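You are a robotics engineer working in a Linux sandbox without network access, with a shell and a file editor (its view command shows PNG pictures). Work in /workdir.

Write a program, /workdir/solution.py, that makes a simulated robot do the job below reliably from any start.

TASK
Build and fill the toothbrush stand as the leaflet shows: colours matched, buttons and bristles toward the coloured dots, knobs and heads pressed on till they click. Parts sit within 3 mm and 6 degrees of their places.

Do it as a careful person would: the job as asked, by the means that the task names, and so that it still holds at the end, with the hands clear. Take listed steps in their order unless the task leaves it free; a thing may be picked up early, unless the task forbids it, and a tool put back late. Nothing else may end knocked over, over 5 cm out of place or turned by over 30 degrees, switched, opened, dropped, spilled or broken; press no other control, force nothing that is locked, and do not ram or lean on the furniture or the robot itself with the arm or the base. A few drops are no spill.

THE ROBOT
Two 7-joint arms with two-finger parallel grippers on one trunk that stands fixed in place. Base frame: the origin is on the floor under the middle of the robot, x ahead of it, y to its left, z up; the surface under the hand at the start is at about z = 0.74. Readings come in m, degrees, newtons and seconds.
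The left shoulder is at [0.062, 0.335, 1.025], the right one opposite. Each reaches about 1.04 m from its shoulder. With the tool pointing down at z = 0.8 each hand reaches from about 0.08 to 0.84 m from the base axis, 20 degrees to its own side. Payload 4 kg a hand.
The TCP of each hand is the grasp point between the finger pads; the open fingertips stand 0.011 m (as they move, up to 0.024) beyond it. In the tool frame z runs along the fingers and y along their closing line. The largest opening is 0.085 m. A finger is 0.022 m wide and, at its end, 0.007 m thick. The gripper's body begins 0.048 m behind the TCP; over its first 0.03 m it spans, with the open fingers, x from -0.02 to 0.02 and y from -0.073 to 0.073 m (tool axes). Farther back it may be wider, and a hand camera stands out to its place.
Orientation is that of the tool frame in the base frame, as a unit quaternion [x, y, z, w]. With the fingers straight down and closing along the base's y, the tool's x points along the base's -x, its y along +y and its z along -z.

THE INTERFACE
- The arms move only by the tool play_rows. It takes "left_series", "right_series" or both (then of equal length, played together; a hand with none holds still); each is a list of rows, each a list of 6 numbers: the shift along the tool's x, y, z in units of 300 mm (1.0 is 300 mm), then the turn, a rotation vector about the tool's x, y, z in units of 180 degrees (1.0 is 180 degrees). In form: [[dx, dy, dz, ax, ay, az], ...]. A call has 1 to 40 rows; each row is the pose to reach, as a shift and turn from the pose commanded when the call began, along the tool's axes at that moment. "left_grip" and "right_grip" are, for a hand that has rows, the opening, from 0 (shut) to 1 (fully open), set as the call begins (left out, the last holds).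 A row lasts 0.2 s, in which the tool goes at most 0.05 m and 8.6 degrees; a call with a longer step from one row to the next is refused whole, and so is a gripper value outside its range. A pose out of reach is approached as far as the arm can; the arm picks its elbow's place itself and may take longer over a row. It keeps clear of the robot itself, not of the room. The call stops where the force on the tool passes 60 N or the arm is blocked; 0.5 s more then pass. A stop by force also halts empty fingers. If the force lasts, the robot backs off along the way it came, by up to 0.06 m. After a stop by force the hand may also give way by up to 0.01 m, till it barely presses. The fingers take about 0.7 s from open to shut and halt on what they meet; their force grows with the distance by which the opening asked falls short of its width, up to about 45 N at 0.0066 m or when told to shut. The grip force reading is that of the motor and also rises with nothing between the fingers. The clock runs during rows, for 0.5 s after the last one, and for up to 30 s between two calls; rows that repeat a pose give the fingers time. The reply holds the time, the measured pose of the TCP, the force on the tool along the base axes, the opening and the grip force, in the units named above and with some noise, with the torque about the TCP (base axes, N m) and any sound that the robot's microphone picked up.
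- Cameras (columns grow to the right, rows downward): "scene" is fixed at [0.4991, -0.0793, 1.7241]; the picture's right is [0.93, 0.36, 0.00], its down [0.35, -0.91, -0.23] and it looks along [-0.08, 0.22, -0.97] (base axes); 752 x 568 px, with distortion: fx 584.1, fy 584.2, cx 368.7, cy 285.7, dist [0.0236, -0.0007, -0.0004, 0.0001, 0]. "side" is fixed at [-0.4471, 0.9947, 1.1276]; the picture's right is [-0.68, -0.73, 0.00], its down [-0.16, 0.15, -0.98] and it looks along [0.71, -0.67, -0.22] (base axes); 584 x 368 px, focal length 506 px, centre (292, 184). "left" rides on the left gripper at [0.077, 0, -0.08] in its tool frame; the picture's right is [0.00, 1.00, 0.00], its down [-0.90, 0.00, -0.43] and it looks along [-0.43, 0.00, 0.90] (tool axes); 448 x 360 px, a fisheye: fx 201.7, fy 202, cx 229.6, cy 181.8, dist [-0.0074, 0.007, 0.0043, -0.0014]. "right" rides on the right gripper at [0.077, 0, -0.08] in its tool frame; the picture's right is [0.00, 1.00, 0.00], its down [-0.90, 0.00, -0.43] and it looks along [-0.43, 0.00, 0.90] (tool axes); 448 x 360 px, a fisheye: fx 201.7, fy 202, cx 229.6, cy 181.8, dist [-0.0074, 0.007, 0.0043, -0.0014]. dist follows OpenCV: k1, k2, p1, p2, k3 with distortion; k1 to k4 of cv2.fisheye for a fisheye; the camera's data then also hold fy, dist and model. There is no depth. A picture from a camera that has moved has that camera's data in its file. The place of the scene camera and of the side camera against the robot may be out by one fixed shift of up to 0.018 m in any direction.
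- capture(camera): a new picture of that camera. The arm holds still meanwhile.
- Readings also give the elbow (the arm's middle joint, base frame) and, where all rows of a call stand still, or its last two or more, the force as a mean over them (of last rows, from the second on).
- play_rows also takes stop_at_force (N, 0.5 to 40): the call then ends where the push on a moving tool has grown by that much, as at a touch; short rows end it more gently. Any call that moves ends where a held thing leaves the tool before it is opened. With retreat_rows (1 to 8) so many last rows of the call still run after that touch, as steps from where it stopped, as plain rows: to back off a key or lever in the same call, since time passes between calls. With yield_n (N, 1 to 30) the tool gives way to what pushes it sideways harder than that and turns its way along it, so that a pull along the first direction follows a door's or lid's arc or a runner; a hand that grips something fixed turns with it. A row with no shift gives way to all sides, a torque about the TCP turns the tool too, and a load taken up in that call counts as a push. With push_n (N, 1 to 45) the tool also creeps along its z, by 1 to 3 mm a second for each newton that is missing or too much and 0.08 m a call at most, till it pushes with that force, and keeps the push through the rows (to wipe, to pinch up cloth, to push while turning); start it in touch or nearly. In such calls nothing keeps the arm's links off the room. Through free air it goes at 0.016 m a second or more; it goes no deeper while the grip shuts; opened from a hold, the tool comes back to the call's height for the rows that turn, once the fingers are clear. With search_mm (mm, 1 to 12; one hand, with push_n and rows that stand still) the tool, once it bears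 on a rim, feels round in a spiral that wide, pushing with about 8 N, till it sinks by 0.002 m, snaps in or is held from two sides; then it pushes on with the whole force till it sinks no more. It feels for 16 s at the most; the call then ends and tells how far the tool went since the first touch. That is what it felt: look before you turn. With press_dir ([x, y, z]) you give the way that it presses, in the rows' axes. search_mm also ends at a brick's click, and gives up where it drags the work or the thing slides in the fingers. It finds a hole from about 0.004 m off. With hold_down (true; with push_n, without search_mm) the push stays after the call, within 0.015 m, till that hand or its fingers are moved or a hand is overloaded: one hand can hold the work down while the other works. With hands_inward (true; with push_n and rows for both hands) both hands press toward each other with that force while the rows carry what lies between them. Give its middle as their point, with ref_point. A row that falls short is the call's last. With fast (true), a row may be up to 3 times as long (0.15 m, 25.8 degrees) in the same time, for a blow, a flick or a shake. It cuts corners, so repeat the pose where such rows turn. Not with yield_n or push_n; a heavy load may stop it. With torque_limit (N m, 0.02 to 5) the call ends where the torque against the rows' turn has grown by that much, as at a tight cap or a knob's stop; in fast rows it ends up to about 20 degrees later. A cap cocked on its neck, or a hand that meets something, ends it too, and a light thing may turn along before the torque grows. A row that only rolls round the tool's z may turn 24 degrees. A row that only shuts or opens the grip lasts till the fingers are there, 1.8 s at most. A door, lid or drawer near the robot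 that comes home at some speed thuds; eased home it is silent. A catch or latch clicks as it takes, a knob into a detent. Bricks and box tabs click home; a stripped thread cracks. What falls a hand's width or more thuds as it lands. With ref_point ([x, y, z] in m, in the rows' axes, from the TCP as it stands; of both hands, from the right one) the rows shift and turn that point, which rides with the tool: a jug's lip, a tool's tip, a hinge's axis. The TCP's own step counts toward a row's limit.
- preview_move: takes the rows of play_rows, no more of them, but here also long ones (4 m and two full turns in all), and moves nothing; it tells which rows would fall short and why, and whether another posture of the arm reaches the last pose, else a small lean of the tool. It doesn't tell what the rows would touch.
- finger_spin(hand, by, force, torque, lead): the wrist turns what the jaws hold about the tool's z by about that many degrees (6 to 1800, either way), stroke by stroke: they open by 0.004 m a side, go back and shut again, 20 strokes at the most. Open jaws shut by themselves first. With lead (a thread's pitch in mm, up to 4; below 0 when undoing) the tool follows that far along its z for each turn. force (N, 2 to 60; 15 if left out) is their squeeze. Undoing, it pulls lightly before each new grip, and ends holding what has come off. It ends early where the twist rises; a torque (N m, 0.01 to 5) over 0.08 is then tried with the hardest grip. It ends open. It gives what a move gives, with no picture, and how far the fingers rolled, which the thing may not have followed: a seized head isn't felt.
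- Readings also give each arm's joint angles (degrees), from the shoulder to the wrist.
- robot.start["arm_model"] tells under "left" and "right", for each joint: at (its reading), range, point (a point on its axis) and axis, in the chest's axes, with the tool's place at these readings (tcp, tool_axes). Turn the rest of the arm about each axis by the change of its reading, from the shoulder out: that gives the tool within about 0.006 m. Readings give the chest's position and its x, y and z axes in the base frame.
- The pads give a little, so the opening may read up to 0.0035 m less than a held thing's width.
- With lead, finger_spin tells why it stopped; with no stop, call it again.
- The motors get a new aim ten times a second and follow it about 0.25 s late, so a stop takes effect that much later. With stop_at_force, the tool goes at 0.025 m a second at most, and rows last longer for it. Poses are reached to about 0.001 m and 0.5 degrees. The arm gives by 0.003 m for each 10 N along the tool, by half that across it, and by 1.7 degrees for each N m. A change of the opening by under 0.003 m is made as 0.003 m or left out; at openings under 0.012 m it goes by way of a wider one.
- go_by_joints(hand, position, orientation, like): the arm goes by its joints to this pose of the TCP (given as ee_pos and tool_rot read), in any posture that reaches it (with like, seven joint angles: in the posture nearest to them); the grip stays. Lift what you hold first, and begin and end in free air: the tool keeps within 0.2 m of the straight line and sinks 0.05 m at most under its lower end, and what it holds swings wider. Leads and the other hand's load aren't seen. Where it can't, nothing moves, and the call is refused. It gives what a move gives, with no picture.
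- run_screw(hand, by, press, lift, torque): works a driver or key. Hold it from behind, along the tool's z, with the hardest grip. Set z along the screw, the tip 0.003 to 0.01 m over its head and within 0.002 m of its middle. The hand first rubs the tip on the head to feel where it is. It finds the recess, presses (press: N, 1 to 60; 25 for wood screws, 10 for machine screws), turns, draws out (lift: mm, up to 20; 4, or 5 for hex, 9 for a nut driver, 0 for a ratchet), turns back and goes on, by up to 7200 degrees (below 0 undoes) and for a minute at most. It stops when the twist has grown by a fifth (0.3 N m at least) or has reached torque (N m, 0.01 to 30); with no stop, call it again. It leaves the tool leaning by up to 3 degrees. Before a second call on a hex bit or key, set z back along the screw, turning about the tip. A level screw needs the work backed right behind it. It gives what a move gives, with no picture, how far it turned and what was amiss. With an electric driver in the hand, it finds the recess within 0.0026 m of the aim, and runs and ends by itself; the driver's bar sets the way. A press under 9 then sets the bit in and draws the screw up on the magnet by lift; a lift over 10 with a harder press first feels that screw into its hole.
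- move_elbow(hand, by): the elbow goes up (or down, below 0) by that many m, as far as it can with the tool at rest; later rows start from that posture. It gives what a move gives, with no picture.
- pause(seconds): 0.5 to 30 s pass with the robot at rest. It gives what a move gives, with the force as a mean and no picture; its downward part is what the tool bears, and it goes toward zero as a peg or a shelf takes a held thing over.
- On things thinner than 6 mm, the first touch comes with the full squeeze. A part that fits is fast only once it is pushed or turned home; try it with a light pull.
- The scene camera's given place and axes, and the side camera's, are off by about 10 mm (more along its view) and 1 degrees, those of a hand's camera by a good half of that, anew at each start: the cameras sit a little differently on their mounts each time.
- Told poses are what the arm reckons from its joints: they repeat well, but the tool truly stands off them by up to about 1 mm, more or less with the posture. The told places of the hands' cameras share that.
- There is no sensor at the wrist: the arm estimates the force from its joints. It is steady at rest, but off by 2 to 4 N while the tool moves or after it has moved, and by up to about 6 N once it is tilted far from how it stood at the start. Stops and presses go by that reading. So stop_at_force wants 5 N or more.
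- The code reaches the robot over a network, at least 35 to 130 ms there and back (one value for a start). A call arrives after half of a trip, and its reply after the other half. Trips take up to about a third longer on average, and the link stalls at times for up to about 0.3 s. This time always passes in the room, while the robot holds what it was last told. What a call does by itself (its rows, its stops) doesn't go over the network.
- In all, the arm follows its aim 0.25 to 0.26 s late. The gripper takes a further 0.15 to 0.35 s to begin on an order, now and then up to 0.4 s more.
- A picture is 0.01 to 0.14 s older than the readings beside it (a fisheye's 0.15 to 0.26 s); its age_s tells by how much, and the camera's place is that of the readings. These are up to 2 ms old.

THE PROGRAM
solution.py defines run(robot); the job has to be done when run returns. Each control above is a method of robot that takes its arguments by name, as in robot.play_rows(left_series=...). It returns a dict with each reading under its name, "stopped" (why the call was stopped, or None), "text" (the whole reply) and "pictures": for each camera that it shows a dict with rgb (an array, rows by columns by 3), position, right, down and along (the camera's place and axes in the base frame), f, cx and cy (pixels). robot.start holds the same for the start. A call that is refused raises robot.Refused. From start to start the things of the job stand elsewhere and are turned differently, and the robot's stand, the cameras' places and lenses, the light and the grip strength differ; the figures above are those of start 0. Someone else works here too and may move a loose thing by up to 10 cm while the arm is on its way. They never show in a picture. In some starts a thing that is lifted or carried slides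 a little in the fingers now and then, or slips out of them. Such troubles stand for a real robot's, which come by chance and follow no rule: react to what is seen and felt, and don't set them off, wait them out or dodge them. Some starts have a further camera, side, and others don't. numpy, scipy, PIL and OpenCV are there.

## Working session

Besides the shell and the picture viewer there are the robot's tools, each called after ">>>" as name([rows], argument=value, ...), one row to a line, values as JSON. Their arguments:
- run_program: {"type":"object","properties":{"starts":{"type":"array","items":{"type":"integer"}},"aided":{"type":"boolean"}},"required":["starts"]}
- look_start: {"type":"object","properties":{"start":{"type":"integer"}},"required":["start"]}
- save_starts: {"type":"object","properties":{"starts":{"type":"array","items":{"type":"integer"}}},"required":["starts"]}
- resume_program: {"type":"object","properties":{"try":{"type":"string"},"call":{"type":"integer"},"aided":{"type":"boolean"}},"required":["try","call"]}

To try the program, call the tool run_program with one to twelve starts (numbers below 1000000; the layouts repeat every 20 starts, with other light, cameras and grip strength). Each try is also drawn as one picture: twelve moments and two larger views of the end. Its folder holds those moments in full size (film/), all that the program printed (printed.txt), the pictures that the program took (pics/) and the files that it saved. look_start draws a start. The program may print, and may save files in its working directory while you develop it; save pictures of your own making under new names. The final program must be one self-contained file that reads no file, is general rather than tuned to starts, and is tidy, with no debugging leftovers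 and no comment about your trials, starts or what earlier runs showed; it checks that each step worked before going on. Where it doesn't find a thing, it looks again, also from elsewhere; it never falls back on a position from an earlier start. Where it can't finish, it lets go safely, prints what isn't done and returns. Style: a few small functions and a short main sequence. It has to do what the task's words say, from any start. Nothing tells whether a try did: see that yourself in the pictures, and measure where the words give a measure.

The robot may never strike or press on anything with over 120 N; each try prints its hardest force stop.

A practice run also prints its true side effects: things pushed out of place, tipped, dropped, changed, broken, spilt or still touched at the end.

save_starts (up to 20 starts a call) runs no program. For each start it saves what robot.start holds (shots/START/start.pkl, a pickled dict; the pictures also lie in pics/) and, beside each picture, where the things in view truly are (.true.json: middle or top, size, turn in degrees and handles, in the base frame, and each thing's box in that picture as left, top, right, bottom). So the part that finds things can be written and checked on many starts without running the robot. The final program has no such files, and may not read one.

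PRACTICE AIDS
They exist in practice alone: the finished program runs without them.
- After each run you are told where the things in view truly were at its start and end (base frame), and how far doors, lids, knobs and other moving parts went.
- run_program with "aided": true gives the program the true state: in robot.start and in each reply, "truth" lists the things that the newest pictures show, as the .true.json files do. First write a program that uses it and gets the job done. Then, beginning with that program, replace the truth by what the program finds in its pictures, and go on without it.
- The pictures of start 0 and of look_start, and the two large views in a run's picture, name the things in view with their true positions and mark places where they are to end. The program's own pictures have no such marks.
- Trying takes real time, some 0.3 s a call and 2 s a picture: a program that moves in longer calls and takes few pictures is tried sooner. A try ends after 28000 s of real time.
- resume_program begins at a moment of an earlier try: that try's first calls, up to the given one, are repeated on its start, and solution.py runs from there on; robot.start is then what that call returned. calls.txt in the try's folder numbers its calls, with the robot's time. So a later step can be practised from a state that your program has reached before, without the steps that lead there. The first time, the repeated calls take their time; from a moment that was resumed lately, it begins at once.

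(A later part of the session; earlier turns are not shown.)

View /workdir/v/a.png

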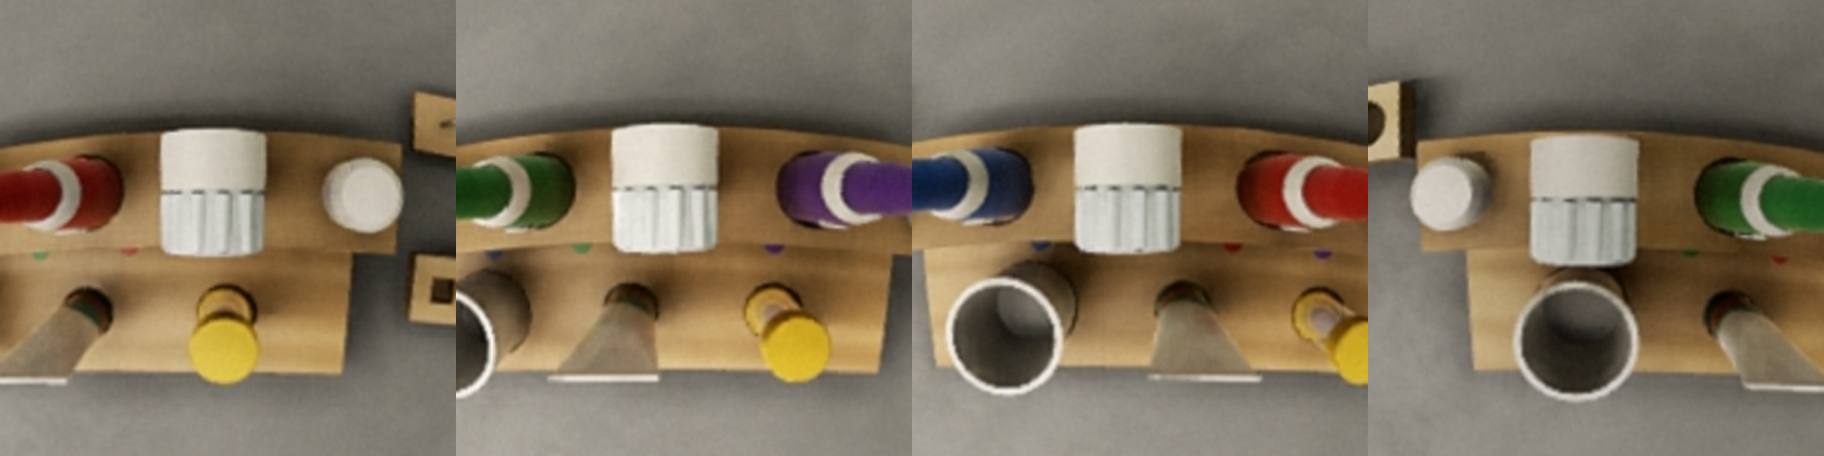

